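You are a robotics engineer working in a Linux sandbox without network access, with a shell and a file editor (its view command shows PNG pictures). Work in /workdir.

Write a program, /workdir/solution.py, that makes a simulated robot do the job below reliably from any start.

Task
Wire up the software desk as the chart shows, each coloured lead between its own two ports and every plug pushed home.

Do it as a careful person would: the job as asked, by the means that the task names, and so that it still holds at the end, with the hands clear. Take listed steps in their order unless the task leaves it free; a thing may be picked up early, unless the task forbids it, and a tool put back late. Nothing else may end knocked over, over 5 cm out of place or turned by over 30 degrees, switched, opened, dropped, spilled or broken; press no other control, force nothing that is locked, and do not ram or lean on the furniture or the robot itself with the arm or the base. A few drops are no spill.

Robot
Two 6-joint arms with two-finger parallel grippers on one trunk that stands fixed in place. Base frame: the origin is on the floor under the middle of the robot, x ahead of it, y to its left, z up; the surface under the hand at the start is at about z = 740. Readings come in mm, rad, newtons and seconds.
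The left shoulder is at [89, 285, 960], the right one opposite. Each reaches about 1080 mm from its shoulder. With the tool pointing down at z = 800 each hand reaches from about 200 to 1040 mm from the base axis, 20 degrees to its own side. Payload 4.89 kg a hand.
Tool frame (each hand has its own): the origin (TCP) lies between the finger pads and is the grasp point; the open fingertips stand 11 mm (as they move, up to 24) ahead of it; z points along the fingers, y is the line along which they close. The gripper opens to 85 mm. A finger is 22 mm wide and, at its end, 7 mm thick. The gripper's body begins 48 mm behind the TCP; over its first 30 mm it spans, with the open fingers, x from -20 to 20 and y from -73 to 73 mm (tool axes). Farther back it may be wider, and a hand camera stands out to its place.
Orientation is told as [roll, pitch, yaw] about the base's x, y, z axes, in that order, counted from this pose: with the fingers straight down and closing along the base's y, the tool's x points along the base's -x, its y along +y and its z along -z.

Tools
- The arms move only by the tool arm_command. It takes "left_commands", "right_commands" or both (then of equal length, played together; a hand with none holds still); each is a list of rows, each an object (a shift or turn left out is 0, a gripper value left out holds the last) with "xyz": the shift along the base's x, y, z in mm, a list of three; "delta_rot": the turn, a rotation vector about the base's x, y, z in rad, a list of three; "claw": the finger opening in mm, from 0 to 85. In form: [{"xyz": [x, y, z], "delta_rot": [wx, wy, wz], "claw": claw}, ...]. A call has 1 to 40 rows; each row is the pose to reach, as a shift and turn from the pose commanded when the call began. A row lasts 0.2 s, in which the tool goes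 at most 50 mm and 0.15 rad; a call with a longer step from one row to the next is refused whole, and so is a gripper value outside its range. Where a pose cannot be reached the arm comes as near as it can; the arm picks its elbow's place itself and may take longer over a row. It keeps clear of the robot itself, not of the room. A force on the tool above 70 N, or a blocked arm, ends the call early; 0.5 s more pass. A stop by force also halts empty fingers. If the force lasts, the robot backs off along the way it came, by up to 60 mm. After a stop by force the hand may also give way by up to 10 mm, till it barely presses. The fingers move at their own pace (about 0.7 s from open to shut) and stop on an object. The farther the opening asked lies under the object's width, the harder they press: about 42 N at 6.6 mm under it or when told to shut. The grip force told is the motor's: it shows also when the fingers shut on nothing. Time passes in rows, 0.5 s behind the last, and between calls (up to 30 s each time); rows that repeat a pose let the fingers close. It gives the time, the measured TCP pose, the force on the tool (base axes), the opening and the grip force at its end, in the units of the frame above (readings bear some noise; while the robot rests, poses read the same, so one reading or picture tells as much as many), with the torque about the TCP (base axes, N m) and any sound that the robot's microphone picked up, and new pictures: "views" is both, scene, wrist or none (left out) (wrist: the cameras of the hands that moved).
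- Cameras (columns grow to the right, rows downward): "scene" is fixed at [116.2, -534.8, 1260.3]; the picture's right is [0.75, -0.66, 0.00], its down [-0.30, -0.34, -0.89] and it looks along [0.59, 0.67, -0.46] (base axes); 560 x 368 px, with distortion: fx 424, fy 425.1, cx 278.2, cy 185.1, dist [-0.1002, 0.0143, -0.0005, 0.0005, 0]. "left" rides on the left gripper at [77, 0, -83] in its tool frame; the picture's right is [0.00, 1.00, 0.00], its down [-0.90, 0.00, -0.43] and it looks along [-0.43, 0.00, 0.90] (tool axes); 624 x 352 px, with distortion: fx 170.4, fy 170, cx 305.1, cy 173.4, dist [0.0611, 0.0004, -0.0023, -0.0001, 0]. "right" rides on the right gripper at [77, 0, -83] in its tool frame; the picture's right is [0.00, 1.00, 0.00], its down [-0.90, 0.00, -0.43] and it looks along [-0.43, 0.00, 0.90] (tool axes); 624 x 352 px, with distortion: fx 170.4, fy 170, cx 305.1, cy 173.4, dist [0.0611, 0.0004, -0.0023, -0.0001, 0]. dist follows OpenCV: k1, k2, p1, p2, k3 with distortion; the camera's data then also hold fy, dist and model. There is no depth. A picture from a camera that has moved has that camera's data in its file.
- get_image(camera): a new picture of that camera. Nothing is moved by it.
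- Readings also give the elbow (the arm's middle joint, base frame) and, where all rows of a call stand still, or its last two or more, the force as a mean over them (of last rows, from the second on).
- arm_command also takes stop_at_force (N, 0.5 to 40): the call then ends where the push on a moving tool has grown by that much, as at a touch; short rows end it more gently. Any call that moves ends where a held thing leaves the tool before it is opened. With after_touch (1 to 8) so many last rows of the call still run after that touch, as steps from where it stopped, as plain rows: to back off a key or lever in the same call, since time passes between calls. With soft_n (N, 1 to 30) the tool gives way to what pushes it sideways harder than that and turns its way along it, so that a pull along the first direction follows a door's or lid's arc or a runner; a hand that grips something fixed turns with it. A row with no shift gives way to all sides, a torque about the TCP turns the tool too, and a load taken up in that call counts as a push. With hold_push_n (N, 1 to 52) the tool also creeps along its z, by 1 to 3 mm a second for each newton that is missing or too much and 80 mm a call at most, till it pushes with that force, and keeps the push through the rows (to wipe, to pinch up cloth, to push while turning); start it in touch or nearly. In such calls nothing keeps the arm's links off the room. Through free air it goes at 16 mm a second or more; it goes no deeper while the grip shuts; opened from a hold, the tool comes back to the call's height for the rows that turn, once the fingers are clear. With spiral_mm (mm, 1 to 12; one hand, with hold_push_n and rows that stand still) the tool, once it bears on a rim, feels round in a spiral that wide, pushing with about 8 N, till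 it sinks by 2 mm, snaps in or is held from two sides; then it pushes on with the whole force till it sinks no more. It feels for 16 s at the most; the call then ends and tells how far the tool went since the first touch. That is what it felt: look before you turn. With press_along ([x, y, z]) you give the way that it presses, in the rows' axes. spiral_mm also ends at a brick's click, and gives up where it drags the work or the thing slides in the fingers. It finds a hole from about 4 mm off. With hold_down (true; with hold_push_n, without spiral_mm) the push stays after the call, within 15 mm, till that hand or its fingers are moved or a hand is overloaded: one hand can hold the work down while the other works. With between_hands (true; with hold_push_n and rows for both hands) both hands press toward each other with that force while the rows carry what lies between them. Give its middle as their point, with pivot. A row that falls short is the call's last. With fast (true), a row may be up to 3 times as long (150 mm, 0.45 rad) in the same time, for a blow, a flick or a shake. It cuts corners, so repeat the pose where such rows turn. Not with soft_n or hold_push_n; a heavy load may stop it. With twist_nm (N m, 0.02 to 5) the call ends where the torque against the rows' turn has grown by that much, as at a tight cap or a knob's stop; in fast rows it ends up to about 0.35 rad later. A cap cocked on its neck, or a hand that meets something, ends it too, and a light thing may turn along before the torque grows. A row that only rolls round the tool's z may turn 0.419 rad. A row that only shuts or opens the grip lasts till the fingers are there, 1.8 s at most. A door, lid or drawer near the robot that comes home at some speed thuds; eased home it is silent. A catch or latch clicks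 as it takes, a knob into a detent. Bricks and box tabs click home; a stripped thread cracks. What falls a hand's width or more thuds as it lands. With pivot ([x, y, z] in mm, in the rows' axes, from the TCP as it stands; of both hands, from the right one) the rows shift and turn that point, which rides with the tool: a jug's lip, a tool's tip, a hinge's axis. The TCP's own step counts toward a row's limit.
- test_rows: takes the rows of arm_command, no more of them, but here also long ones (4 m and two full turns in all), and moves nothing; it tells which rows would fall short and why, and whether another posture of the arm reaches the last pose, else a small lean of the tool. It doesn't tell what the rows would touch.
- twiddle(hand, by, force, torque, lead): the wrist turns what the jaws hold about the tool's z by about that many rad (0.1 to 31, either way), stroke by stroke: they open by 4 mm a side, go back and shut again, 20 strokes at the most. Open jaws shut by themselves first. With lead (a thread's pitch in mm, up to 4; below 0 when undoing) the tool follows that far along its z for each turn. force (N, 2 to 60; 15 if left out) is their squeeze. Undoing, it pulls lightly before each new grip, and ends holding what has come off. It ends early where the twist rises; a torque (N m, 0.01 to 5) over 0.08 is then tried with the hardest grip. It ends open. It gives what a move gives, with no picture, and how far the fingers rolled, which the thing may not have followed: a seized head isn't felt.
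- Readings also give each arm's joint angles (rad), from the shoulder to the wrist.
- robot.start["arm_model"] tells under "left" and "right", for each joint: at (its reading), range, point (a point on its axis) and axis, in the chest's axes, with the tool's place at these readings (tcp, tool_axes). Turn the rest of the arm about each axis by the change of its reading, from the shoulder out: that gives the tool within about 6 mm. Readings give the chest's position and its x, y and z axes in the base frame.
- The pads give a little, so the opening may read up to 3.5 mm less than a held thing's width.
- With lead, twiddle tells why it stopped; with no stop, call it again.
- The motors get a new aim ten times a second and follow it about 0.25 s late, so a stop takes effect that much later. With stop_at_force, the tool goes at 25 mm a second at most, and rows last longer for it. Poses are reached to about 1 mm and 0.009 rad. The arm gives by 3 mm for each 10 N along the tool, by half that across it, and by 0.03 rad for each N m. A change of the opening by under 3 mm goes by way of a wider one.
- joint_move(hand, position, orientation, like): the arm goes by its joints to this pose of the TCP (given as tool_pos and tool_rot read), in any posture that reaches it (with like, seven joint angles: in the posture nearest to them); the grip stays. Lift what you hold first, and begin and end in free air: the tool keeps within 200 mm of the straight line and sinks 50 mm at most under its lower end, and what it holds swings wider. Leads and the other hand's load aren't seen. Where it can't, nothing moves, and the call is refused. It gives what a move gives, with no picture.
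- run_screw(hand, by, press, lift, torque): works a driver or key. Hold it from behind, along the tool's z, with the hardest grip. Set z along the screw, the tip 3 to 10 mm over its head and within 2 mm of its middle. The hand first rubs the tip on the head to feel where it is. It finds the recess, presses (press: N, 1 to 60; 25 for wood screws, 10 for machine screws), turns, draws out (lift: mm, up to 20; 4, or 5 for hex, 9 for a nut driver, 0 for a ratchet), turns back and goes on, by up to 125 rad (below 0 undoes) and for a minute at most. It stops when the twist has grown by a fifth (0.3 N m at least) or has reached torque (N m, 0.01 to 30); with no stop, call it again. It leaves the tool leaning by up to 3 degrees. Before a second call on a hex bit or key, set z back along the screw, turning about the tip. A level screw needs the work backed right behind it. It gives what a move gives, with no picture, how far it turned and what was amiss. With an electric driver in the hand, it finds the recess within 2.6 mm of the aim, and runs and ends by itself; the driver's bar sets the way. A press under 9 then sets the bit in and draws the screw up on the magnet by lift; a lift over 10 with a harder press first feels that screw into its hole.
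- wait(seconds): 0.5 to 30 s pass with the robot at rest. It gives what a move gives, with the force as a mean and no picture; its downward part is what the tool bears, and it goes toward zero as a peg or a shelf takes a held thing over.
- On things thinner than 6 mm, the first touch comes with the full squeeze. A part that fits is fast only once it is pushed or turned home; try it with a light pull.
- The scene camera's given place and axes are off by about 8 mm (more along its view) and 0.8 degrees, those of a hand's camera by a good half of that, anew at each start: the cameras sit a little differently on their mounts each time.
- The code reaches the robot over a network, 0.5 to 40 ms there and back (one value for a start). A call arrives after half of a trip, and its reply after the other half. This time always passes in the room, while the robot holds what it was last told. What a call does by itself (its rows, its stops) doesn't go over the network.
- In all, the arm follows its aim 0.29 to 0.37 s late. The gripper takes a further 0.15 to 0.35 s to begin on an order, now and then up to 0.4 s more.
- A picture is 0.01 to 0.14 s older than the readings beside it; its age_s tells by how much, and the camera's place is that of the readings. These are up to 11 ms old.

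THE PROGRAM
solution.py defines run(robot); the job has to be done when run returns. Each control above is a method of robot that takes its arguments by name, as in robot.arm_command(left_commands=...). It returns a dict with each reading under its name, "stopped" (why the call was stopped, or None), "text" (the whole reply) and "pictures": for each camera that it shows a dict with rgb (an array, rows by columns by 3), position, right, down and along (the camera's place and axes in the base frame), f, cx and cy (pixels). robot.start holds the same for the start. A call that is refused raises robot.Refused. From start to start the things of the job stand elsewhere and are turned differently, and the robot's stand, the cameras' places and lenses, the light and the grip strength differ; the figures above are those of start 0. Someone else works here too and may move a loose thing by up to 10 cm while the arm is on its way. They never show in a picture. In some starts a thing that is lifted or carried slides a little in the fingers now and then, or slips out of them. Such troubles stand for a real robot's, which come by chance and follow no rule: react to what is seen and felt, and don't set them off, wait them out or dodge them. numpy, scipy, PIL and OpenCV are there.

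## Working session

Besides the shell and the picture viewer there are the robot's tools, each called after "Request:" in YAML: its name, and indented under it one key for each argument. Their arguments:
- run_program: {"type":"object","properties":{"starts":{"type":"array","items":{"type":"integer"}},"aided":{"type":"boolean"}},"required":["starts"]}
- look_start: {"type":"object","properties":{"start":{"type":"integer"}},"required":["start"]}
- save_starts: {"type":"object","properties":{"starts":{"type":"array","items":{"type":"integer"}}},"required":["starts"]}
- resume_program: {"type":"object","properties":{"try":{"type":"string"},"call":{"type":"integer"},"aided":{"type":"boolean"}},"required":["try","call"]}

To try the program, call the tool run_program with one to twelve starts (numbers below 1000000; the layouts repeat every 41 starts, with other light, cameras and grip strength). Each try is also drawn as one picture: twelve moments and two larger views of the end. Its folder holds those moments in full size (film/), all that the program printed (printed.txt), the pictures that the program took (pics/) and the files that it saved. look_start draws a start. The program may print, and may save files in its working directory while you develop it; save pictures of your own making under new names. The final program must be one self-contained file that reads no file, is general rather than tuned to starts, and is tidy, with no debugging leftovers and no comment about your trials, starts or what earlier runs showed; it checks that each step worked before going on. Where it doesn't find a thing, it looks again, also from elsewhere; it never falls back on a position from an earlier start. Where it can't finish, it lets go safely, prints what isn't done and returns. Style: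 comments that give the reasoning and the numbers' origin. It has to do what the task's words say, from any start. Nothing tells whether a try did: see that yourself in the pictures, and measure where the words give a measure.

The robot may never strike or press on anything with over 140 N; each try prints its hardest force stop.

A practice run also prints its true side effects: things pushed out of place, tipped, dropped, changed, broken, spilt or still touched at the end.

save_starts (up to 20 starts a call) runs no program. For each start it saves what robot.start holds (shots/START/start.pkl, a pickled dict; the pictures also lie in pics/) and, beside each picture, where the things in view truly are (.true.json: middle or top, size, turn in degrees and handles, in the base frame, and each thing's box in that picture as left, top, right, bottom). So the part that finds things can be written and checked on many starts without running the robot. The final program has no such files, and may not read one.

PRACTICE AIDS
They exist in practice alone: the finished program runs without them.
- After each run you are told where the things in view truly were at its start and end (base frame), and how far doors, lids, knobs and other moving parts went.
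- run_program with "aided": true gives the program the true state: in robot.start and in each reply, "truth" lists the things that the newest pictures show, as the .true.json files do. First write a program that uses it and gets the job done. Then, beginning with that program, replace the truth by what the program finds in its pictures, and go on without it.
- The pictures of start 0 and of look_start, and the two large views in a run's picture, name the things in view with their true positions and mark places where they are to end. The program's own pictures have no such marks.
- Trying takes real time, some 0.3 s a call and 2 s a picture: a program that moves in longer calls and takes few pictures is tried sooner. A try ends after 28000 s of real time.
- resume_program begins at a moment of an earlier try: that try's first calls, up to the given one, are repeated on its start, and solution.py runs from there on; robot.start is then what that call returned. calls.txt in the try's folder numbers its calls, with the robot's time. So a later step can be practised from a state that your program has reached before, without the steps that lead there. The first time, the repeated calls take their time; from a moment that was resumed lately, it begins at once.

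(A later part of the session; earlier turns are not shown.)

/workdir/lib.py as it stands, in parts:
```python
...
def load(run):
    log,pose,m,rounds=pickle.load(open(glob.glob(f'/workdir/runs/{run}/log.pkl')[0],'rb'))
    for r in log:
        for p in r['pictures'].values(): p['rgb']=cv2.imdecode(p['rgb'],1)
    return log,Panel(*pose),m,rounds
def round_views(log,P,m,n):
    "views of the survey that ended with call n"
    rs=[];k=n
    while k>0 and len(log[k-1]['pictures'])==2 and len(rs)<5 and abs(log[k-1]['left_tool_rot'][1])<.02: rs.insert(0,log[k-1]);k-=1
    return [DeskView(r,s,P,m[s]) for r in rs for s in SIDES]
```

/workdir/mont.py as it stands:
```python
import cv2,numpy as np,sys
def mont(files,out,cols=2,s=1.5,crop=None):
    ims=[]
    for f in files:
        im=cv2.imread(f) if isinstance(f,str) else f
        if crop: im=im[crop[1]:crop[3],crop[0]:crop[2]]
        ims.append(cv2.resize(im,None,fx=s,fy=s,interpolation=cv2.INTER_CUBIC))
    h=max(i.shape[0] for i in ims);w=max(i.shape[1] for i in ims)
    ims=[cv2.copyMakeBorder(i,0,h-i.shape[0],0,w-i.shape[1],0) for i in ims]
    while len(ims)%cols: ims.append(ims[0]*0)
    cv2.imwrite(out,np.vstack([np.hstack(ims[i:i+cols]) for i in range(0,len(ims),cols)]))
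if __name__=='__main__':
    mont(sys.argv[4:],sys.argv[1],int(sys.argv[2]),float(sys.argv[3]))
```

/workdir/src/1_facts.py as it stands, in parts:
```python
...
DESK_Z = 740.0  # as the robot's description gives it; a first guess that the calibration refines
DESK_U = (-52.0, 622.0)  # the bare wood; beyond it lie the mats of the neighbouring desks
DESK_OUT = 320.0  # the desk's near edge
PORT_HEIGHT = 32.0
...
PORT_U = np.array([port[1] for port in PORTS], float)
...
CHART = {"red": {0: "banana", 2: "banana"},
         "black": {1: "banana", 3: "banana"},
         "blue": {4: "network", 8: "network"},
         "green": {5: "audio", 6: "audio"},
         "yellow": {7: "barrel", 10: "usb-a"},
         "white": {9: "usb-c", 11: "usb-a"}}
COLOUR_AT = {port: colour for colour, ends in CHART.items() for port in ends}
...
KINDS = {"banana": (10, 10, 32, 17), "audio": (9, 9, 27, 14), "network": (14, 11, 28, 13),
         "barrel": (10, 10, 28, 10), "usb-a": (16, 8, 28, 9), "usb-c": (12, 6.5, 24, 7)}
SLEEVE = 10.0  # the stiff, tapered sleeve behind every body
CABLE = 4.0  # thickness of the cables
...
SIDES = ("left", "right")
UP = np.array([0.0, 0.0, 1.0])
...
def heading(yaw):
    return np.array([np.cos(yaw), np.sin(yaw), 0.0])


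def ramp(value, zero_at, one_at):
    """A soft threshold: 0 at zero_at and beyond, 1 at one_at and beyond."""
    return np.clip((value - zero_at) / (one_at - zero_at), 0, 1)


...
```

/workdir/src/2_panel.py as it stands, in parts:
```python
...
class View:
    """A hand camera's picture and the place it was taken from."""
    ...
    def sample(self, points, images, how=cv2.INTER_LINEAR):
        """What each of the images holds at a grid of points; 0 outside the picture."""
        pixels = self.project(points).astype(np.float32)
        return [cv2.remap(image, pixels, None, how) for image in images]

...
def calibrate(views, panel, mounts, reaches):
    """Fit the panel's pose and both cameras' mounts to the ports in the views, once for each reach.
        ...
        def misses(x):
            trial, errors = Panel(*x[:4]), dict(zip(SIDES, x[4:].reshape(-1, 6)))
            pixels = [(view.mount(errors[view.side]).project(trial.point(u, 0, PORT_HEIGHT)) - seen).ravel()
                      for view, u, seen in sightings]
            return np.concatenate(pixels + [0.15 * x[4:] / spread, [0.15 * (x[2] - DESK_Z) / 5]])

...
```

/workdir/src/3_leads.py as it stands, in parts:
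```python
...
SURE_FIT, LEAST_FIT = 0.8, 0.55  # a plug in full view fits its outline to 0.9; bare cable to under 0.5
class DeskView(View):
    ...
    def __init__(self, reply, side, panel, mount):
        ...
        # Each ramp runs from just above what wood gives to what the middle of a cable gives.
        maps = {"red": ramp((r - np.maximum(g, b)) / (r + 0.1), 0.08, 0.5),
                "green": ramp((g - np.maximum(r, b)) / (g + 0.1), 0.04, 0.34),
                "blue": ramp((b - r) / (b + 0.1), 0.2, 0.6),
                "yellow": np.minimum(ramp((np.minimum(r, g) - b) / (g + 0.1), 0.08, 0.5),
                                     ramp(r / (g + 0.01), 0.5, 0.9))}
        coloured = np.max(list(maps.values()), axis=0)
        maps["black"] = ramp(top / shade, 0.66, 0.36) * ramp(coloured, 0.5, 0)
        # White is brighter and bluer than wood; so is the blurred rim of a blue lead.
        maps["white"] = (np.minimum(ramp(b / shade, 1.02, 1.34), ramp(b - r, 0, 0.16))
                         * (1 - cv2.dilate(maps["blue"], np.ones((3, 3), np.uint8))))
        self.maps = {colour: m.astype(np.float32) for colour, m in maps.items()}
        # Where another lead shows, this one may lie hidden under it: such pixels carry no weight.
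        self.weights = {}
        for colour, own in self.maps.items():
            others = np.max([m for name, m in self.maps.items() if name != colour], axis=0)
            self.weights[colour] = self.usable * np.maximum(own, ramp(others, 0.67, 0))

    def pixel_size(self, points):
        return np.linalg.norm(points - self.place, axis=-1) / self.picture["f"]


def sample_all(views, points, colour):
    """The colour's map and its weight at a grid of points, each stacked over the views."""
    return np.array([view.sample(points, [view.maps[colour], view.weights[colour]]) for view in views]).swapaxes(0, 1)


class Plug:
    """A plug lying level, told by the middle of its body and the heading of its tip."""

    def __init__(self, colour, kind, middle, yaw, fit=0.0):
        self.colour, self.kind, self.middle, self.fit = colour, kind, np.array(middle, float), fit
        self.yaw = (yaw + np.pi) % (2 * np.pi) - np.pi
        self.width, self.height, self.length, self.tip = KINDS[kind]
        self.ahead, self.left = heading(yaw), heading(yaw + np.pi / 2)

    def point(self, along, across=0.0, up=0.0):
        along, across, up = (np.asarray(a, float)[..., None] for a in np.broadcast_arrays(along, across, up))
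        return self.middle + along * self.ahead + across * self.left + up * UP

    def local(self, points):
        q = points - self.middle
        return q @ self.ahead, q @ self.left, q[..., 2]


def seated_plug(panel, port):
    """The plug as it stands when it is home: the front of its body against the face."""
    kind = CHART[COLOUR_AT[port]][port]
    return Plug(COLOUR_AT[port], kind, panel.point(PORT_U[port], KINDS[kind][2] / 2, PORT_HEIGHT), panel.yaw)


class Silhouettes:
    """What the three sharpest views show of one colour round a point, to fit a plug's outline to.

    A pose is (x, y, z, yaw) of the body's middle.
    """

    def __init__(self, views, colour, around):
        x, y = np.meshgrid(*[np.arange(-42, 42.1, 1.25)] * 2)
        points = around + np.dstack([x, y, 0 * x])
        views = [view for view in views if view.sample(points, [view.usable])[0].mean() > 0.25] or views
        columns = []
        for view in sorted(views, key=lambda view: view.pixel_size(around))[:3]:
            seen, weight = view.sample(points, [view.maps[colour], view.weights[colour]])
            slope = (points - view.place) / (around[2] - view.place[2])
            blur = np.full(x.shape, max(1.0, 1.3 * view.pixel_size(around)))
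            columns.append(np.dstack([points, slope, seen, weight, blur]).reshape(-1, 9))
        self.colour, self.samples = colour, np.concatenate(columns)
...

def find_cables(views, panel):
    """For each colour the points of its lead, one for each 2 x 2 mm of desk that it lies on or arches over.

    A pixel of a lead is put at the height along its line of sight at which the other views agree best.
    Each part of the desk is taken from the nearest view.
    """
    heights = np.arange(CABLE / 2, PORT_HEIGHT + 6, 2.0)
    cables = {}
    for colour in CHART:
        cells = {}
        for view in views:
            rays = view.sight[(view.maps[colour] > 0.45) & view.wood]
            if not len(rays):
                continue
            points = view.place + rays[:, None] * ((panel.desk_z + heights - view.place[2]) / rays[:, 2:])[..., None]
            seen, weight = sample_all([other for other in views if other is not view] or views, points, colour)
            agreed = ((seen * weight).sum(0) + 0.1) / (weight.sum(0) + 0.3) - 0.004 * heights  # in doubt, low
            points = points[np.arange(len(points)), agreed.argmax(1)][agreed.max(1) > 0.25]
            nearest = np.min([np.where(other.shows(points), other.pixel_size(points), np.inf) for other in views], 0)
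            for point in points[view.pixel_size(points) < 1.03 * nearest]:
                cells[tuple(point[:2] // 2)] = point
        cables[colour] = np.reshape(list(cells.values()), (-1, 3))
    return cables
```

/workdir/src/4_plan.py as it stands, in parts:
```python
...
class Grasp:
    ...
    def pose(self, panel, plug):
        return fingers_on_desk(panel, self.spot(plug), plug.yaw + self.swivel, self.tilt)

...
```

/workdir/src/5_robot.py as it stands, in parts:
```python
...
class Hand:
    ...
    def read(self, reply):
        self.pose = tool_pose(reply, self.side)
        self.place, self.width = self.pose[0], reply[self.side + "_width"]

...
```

View /workdir/v/a.png

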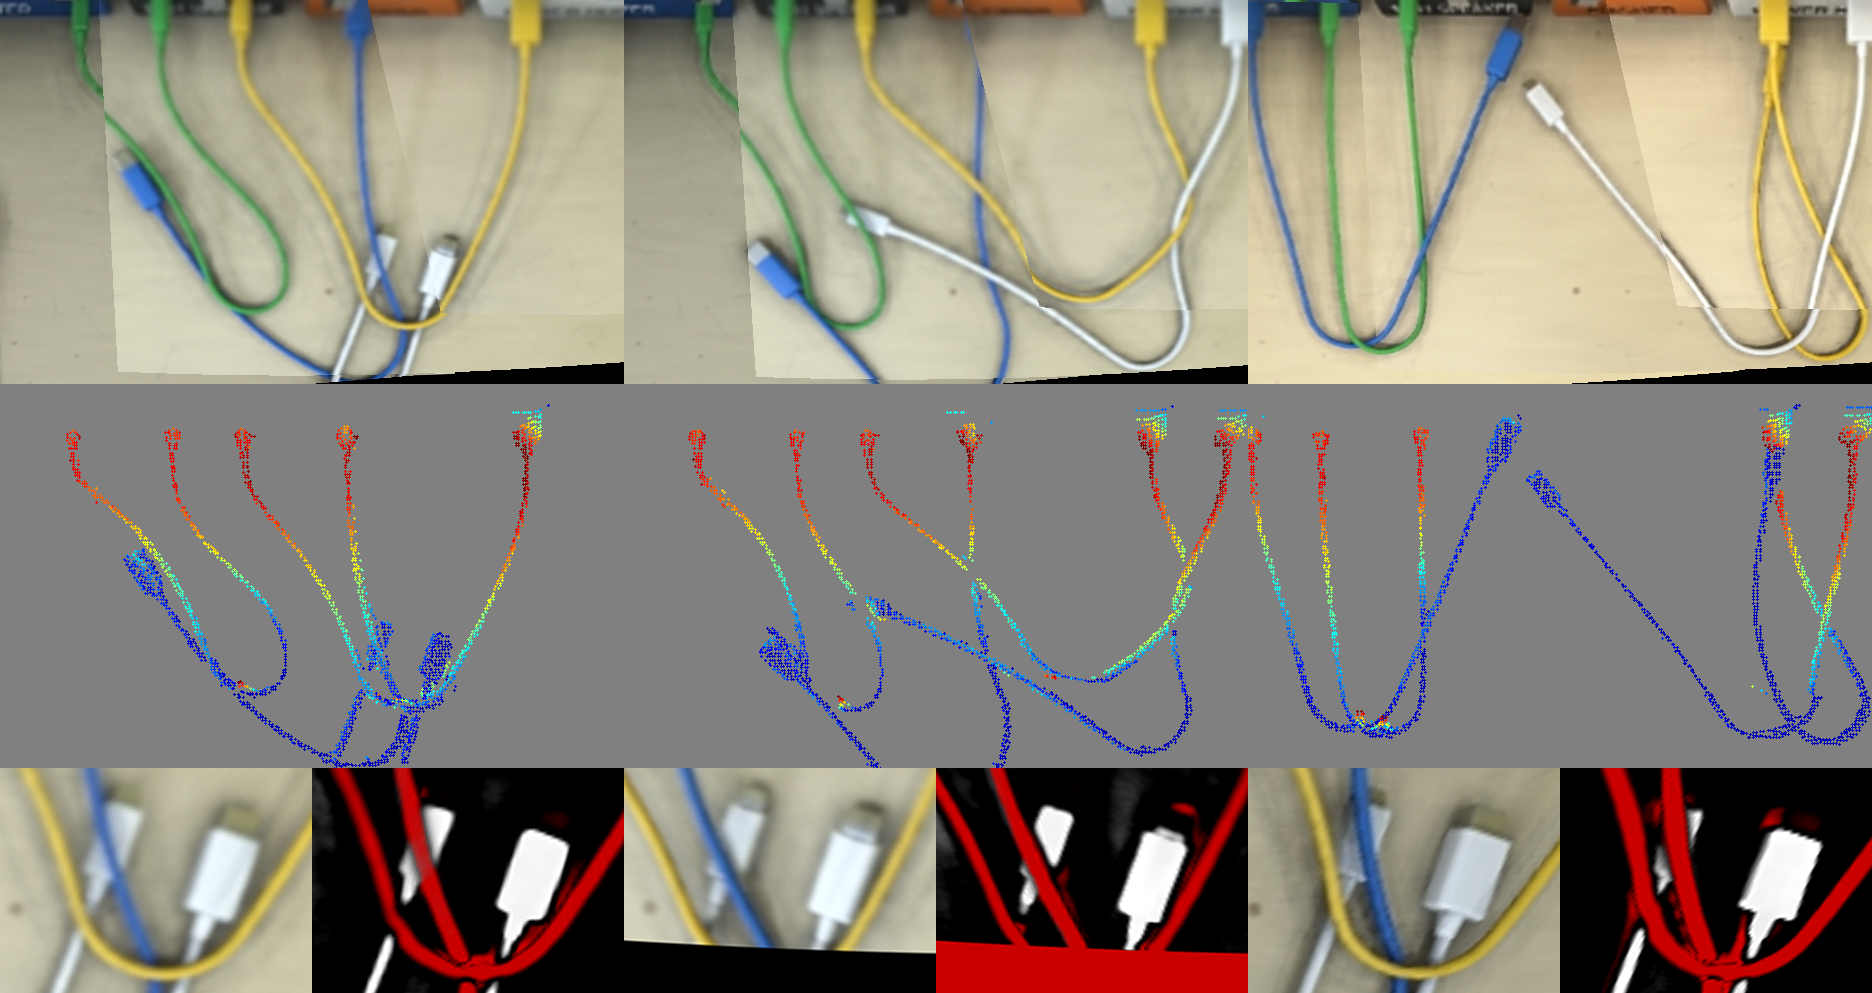

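```bash
cd /workdir && python - <<'E'
s=open('src/3_leads.py').read()
a=s.index('        # White is brighter');b=s.index('    def pixel_size')
s=s[:a]+'''        # White is brighter and bluer than wood; so is the blurred rim of a blue lead.
        rim = np.ones((3, 3), np.uint8)
        maps["white"] = (np.minimum(ramp(b / shade, 1.0, 1.3), ramp(b - r, 0, 0.16))
                         * (1 - cv2.dilate(maps["blue"], rim)))
        self.maps = {colour: m.astype(np.float32) for colour, m in maps.items()}
        # Where another lead shows, this one may lie hidden under it: such pixels carry no weight.
        self.weights = {}
        for colour, own in self.maps.items():
            others = cv2.dilate(np.max([m for name, m in self.maps.items() if name != colour], axis=0), rim)
            self.weights[colour] = self.usable * np.maximum(own, ramp(others, 0.8, 0.1))

'''+s[b:]
a=s.index('class Plug:');b=s.index('def find_cables')
s=s[:a]+'''class Plug:
    """A level plug, told by the middle of its body and the heading of its tip. A flat one may lie on its edge."""

    def __init__(self, colour, kind, middle, yaw, on_edge=False):
        self.colour, self.kind, self.on_edge, self.fit = colour, kind, on_edge, 0.0
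        self.middle, self.yaw = np.array(middle, float), (yaw + np.pi) % (2 * np.pi) - np.pi
        self.ahead, self.left = heading(yaw), heading(yaw + np.pi / 2)
        self.width, self.height, self.length, self.tip = KINDS[kind]
        if on_edge:
            self.width, self.height = self.height, self.width

    def moved(self, shift, turn=0.0):
        return Plug(self.colour, self.kind, self.middle + shift, self.yaw + turn, self.on_edge)

    def point(self, along, across=0.0, up=0.0):
        along, across, up = (np.asarray(a, float)[..., None] for a in np.broadcast_arrays(along, across, up))
        return self.middle + along * self.ahead + across * self.left + up * UP

    def local(self, points):
        q = points - self.middle
        return q @ self.ahead, q @ self.left, q[..., 2]


def seated_plug(panel, port):
    """The plug as it stands when it is home: the front of its body against the face."""
    kind = CHART[COLOUR_AT[port]][port]
    return Plug(COLOUR_AT[port], kind, panel.point(PORT_U[port], KINDS[kind][2] / 2, PORT_HEIGHT), panel.yaw)


class Silhouettes:
    """What the three sharpest views show of one colour round a point, to fit a plug's outline to."""

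    def __init__(self, views, colour, around):
        x, y = np.meshgrid(*[np.arange(-42, 42.1, 1.25)] * 2)
        points = around + np.dstack([x, y, 0 * x])
        views = [view for view in views if view.sample(points, [view.usable])[0].mean() > 0.25] or views
        columns = []
        for view in sorted(views, key=lambda view: view.pixel_size(around))[:3]:
            seen, weight = view.sample(points, [view.maps[colour], view.weights[colour]])
            slope = (points - view.place) / (around[2] - view.place[2])
            blur = np.full(x.shape, max(1.0, 1.3 * view.pixel_size(around)))
            columns.append(np.dstack([points, slope, seen, weight, blur]).reshape(-1, 9))
        self.samples = np.concatenate(columns)  # a row for each line of sight

    @staticmethod
    def outside(samples, plug):
        """How far each line of sight passes outside body, sleeve and cable, and how far behind the body."""
        axes = np.array([plug.ahead, plug.left]).T
        slope = samples[:, 3:6] @ axes
        x, y = ((samples[:, :3] - plug.middle) @ axes + (plug.middle[2] - samples[:, 2:3]) * slope).T
        # The body is cut at three heights, a little inside its blurred edges.
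        body = np.min([np.maximum(abs(x + dz * slope[:, 0]) - plug.length / 2,
                                  abs(y + dz * slope[:, 1]) - plug.width / 2 + 0.5)
                       for dz in (1 - plug.height / 2, 0, plug.height / 2 - 1)], axis=0)
        behind = -x - plug.length / 2
        radius = np.interp(behind, [0, SLEEVE, SLEEVE + 1], [3.0, 2.5, CABLE / 2]) * np.hypot(1, slope[:, 1])
        return np.minimum(body, np.maximum(abs(y) - radius, -behind)), behind

    def near(self, plug):
        """The samples on the plug and in a margin round it, as far back as its cable is surely straight."""
        outside, behind = self.outside(self.samples, plug)
        return self.samples[(outside < 6) & (behind < SLEEVE + 8)]

    def drawn(self, samples, plug):
        return ramp(self.outside(samples, plug)[0] / samples[:, 8], 1, -1)

    def score(self, plug):
        """Nearly 1 for a perfect match; what is hidden or out of view is no evidence and costs a little."""
        samples = self.near(plug)
        drawn, seen, weight = self.drawn(samples, plug), samples[:, 6], samples[:, 7]
        area, shown = np.sum(drawn ** 2) + 1, np.sum(weight * drawn ** 2)
        doubt = 0.03 * area
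        return 1 - (np.sum(weight * (drawn - seen) ** 2) + doubt) / (shown + doubt) - 0.15 * (1 - shown / area)

    def fit(self, start):
        """The best plug near the plug start. Its height is held lightly, as one view cannot tell it."""
        plug = start
        for _ in range(2):
            samples = self.near(plug)

            def misses(change):
                trial = plug.moved(change[:3], change[3])
                return np.append(samples[:, 7] * (self.drawn(samples, trial) - samples[:, 6]),
                                 0.7 * (trial.middle[2] - start.middle[2]))

            change = least_squares(misses, np.zeros(4), x_scale=[1, 1, 1, 0.1], max_nfev=12, xtol=1e-3, ftol=1e-3).x
            plug = plug.moved(change[:3], change[3])
        plug.fit = self.score(plug)
        return plug


def refit(views, plug):
    """The plug as these views show it, starting from where it is believed to be."""
    return Silhouettes(views, plug.colour, plug.middle).fit(plug)


def plug_candidates(views, panel, colour, kinds):
    """Fit the kinds wherever the colour lies thicker on the desk than a cable, but is no mat."""
    u, out = np.meshgrid(np.arange(DESK_U[0] - 60, DESK_U[1] + 60, 1.5), np.arange(4, DESK_OUT, 1.5))
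    points = panel.point(u, out, 5)
    seen, weight = sample_all(views, points, colour)
    mean = (seen * weight).sum(0) / (weight.sum(0) + 0.1)
    # Blurred by 6 mm, a cable leaves 0.27 and the slimmest plug 0.5.
    thick = cv2.GaussianBlur(mean, (0, 0), 4.0) * (cv2.blur(mean, (33, 33)) < 0.45)
    peaks = np.argwhere((thick == ndimage.maximum_filter(thick, 13)) & (thick > 0.31))
    candidates = []
    for peak in sorted(map(tuple, peaks), key=lambda peak: -thick[peak])[:6]:
        silhouettes, fits = Silhouettes(views, colour, points[peak]), []
        for kind in sorted(set(kinds)):
            width, height = KINDS[kind][:2]
            flat = Plug(colour, kind, panel.point(u[peak], out[peak], height / 2), 0.0)
            flat = max((flat.moved(0, yaw) for yaw in np.radians(np.arange(0, 360, 15))), key=silhouettes.score)
            fits.append(max((silhouettes.fit(flat.moved(0, turn)) for turn in (0, np.pi)), key=lambda p: p.fit))
            if width != height and fits[-1].fit < 0.9:
                middle = np.append(fits[-1].middle[:2], panel.desk_z + width / 2)
                fits.append(silhouettes.fit(Plug(colour, kind, middle, fits[-1].yaw, on_edge=True)))
                fits[-1].fit -= 0.04  # plugs seldom come to lie so
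        best = max(plug.fit for plug in fits)
        for plug in fits:
            if plug.fit > best - 0.06:  # else it is clearly the other kind
                # What lies on a neighbouring desk is less likely to be ours.
                plug.fit -= 0.15 * ramp(max(DESK_U[0] - u[peak], u[peak] - DESK_U[1]), 5, 25)
                candidates.append(plug)
    return candidates


def find_loose_plugs(views, panel, colour, ports):
    """The plugs for these open ports of one lead, as {port: plug}. One that isn't found is left out."""
    kinds = [CHART[colour][port] for port in ports]
    candidates = [plug for plug in plug_candidates(views, panel, colour, kinds) if plug.fit > LEAST_FIT]
    best, best_fit = {}, 0.0
    for choice in permutations(candidates + [None] * len(ports), len(ports)):
        found = {port: plug for port, plug in zip(ports, choice) if plug}
        plugs = list(found.values())
        if any(plug.kind != CHART[colour][port] for port, plug in found.items()):
            continue
        if len(plugs) == 2:
            gap = plugs[1].middle - plugs[0].middle
            # Of two like plugs the left one goes to the left port, so that the lead isn't crossed.
            if np.linalg.norm(gap) < 12 or (kinds[0] == kinds[1] and gap @ panel.along < 0):
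                continue
        if sum(plug.fit for plug in plugs) > best_fit:
            best, best_fit = found, sum(plug.fit for plug in plugs)
    return best


'''+s[b:]
open('src/3_leads.py','w').write(s)
s=open('src/2_panel.py').read()
s=s.replace("[0.15 * (x[2] - DESK_Z) / 5]","[0.15 * (x[2] - DESK_Z) / 0.5]")
open('src/2_panel.py','w').write(s)
E
cat > t5.py <<'E'
exec(open('lib.py').read())
for run in sys.argv[1:]:
    log,P,m,rounds=load(run)
    vs=[View(r,s) for r in log[:5] for s in SIDES]
    P2,m2,n,e=calibrate(vs,P,m,(6,3));print(P.pose.round(2),P2.pose.round(2),n,e.round(3))
    seated=set()
    for i,(n,st) in enumerate(rounds[:16]):
        vs=round_views(log,P2,m2,n)[:4];seated|=st
        if i<4 or i%2: continue
        o=[]
        for c in CHART:
            ports=[k for k in CHART[c] if k not in seated]
            if not ports: continue
            cand=plug_candidates(vs,P2,c,[CHART[c][k] for k in ports])
            f=find_loose_plugs(vs,P2,c,ports)
            for k,p in f.items(): o.append('%d:%.2f%s'%(k,p.fit,'E'*p.on_edge))
            o.append('(%.2f)'%max([p.fit for p in cand if all(np.linalg.norm(p.middle-q.middle)>12 for q in f.values())],default=0))
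        print(i,' '.join(o))
E
python t5.py 008_start0 008_start3
```

```text
[779.85 337.32 741.49   0.  ] [779.79 337.33 741.08   0.  ] 23 0.1
4 2:0.94 (0.37) 8:0.93 (0.38) 5:0.87 6:0.94 (0.00) 7:0.94 10:0.95 (0.00) 9:0.91 11:0.92 (0.56)
6 8:0.93 (0.40) 5:0.90 (0.00) 7:0.95 10:0.95 (0.00) 9:0.91 11:0.92 (0.56)
8 8:0.93 (0.40) 5:0.90 (0.00) 7:0.76 (0.38) 9:0.91 11:0.91 (0.53)
10 8:0.93 (0.37) 7:0.76 (0.38) 9:0.91 (0.31)
12 8:0.93 (0.36) 7:0.74 (0.39)
14 7:0.74 (0.37)
[879.75 287.44 740.49  -0.  ] [879.73 287.44 740.28  -0.  ] 23 0.122
4 0:0.93 2:0.93 (0.00) 1:0.93 3:0.92 (0.00) 4:0.94 (0.48) 5:0.93 (0.00) 9:0.62 11:0.91 (0.50)
6 0:0.86 2:0.93 (0.00) 1:0.93 (0.45) 4:0.91 (0.48) 9:0.59 11:0.91 (0.50)
8 0:0.84 (0.00) 4:0.90 (0.48) 9:0.61 11:0.91 (0.51)
10 4:0.90 (0.49) 9:0.61 11:0.91 (0.51)
12 4:0.91 (0.31) 9:0.91 (0.45)
14 4:0.93 (0.31) 9:0.60 (0.22)
```

```bash
cd /workdir && cat > t6.py <<'E'
exec(open('lib.py').read())
np.set_printoptions(suppress=True,linewidth=200)
l7,p7,m7=pickle.load(open('runs/007_start0/log.pkl','rb'))
log,P,m,rounds=load('008_start0')
for L in (l7,log):
    vs=[View(r,s) for r in L[:5] for s in SIDES]
    for drop in (None,0,1,2,3,4):
        v=[x for i,x in enumerate(vs) if i//2!=drop]
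        P2,m2,n,e=calibrate(v,P,m,(6,3));print(drop,P2.pose.round(2),m2['left'].round(3),m2['right'][:3].round(2),n,e.round(3))
    for r in L[:5]: print('  ',r['left_tool_pos'],r['left_tool_rot'],r['pictures']['left']['position'],View(r,'left').told_place.round(1),r['pictures']['left']['age_s'])
E
python t6.py
```

```text
None [779.88 337.13 740.08  -0.  ] [ 0.865 -1.79   1.392  0.005 -0.012 -0.   ] [1.91 3.06 8.92] 25 0.102
0 [779.86 337.16 740.1   -0.  ] [ 0.983 -2.056  1.353  0.003 -0.013 -0.   ] [1.88 3.25 8.94] 17 0.1
1 [779.94 337.12 739.86  -0.  ] [ 0.822 -1.986  1.501  0.005 -0.012  0.   ] [1.95 2.88 9.  ] 18 0.086
2 [779.77 336.89 739.81  -0.  ] [ 0.531 -1.699  1.525  0.006 -0.012 -0.001] [1.56 2.76 9.02] 20 0.088
3 [779.67 337.76 739.89   0.  ] [ 1.454 -1.813  1.577  0.005 -0.012 -0.001] [2.25 3.24 9.4 ] 20 0.081
4 [779.92 337.14 740.6   -0.  ] [ 0.9   -1.29   1.177  0.005 -0.013 -0.   ] [1.95 3.59 8.69] 23 0.09
   [659.8, 169.4, 931.1] [-0.002, -0.611, 0.002] [549.2 169.7 954.6] [549.1 169.3 954.9] 0.044
   [719.3, 211.3, 866.5] [0.003, -0.438, -0.002] [614.4 211.8 908.9] [614.4 211.3 909. ] 0.044
   [722.6, 248.9, 856.6] [-0.002, -0.696, 0.525] [625.4 193.3 870.3] [625.3 192.8 870.9] 0.048
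   [722.0, 177.0, 857.1] [0.005, -0.7, -0.525] [624.6 233.2 870.6] [624.6 233.  871. ] 0.022
   [748.9, 211.7, 852.9] [0.002, -0.091, 0.0] [664.9 211.9 928.2] [664.7 211.5 928.6] 0.027
None [779.79 337.33 741.08   0.  ] [ 0.7   -0.665  0.936  0.006 -0.011 -0.001] [2.06 4.22 8.61] 23 0.1
0 [779.83 337.32 741.12   0.  ] [ 0.851 -0.813  0.977  0.005 -0.012 -0.001] [2.15 4.33 8.6 ] 16 0.108
1 [779.85 337.33 740.03   0.  ] [ 0.589 -1.668  1.4    0.005 -0.011 -0.001] [2.16 3.18 9.02] 17 0.079
2 [780.35 337.14 741.15  -0.  ] [ 0.912 -0.482  1.307  0.005 -0.012 -0.   ] [1.92 4.19 8.62] 18 0.091
3 [779.21 337.8  740.48   0.  ] [ 1.274 -1.158  1.098  0.006 -0.01  -0.001] [2.14 3.89 9.2 ] 18 0.074
4 [779.79 337.33 741.08   0.  ] [ 0.7   -0.665  0.936  0.006 -0.011 -0.001] [2.06 4.22 8.61] 23 0.1
   [660.1, 169.6, 930.8] [0.0, -0.611, 0.002] [549.5 169.9 954.2] [549.4 169.4 954.6] 0.034
   [709.4, 205.8, 869.1] [-0.002, -0.438, 0.005] [604.6 206.1 911.6] [604.5 205.4 911.6] 0.045
   [711.9, 243.5, 858.5] [0.0, -0.696, 0.527] [614.9 187.5 872.2] [614.8 187.  872.8] 0.036
   [711.8, 170.7, 858.4] [0.0, -0.695, -0.517] [614.2 226.4 872.4] [614.2 226.2 872.8] 0.053
   [739.1, 206.6, 855.4] [0.0, -0.089, 0.007] [655.3 206.2 930.9] [655.  206.  931.2] 0.035
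```

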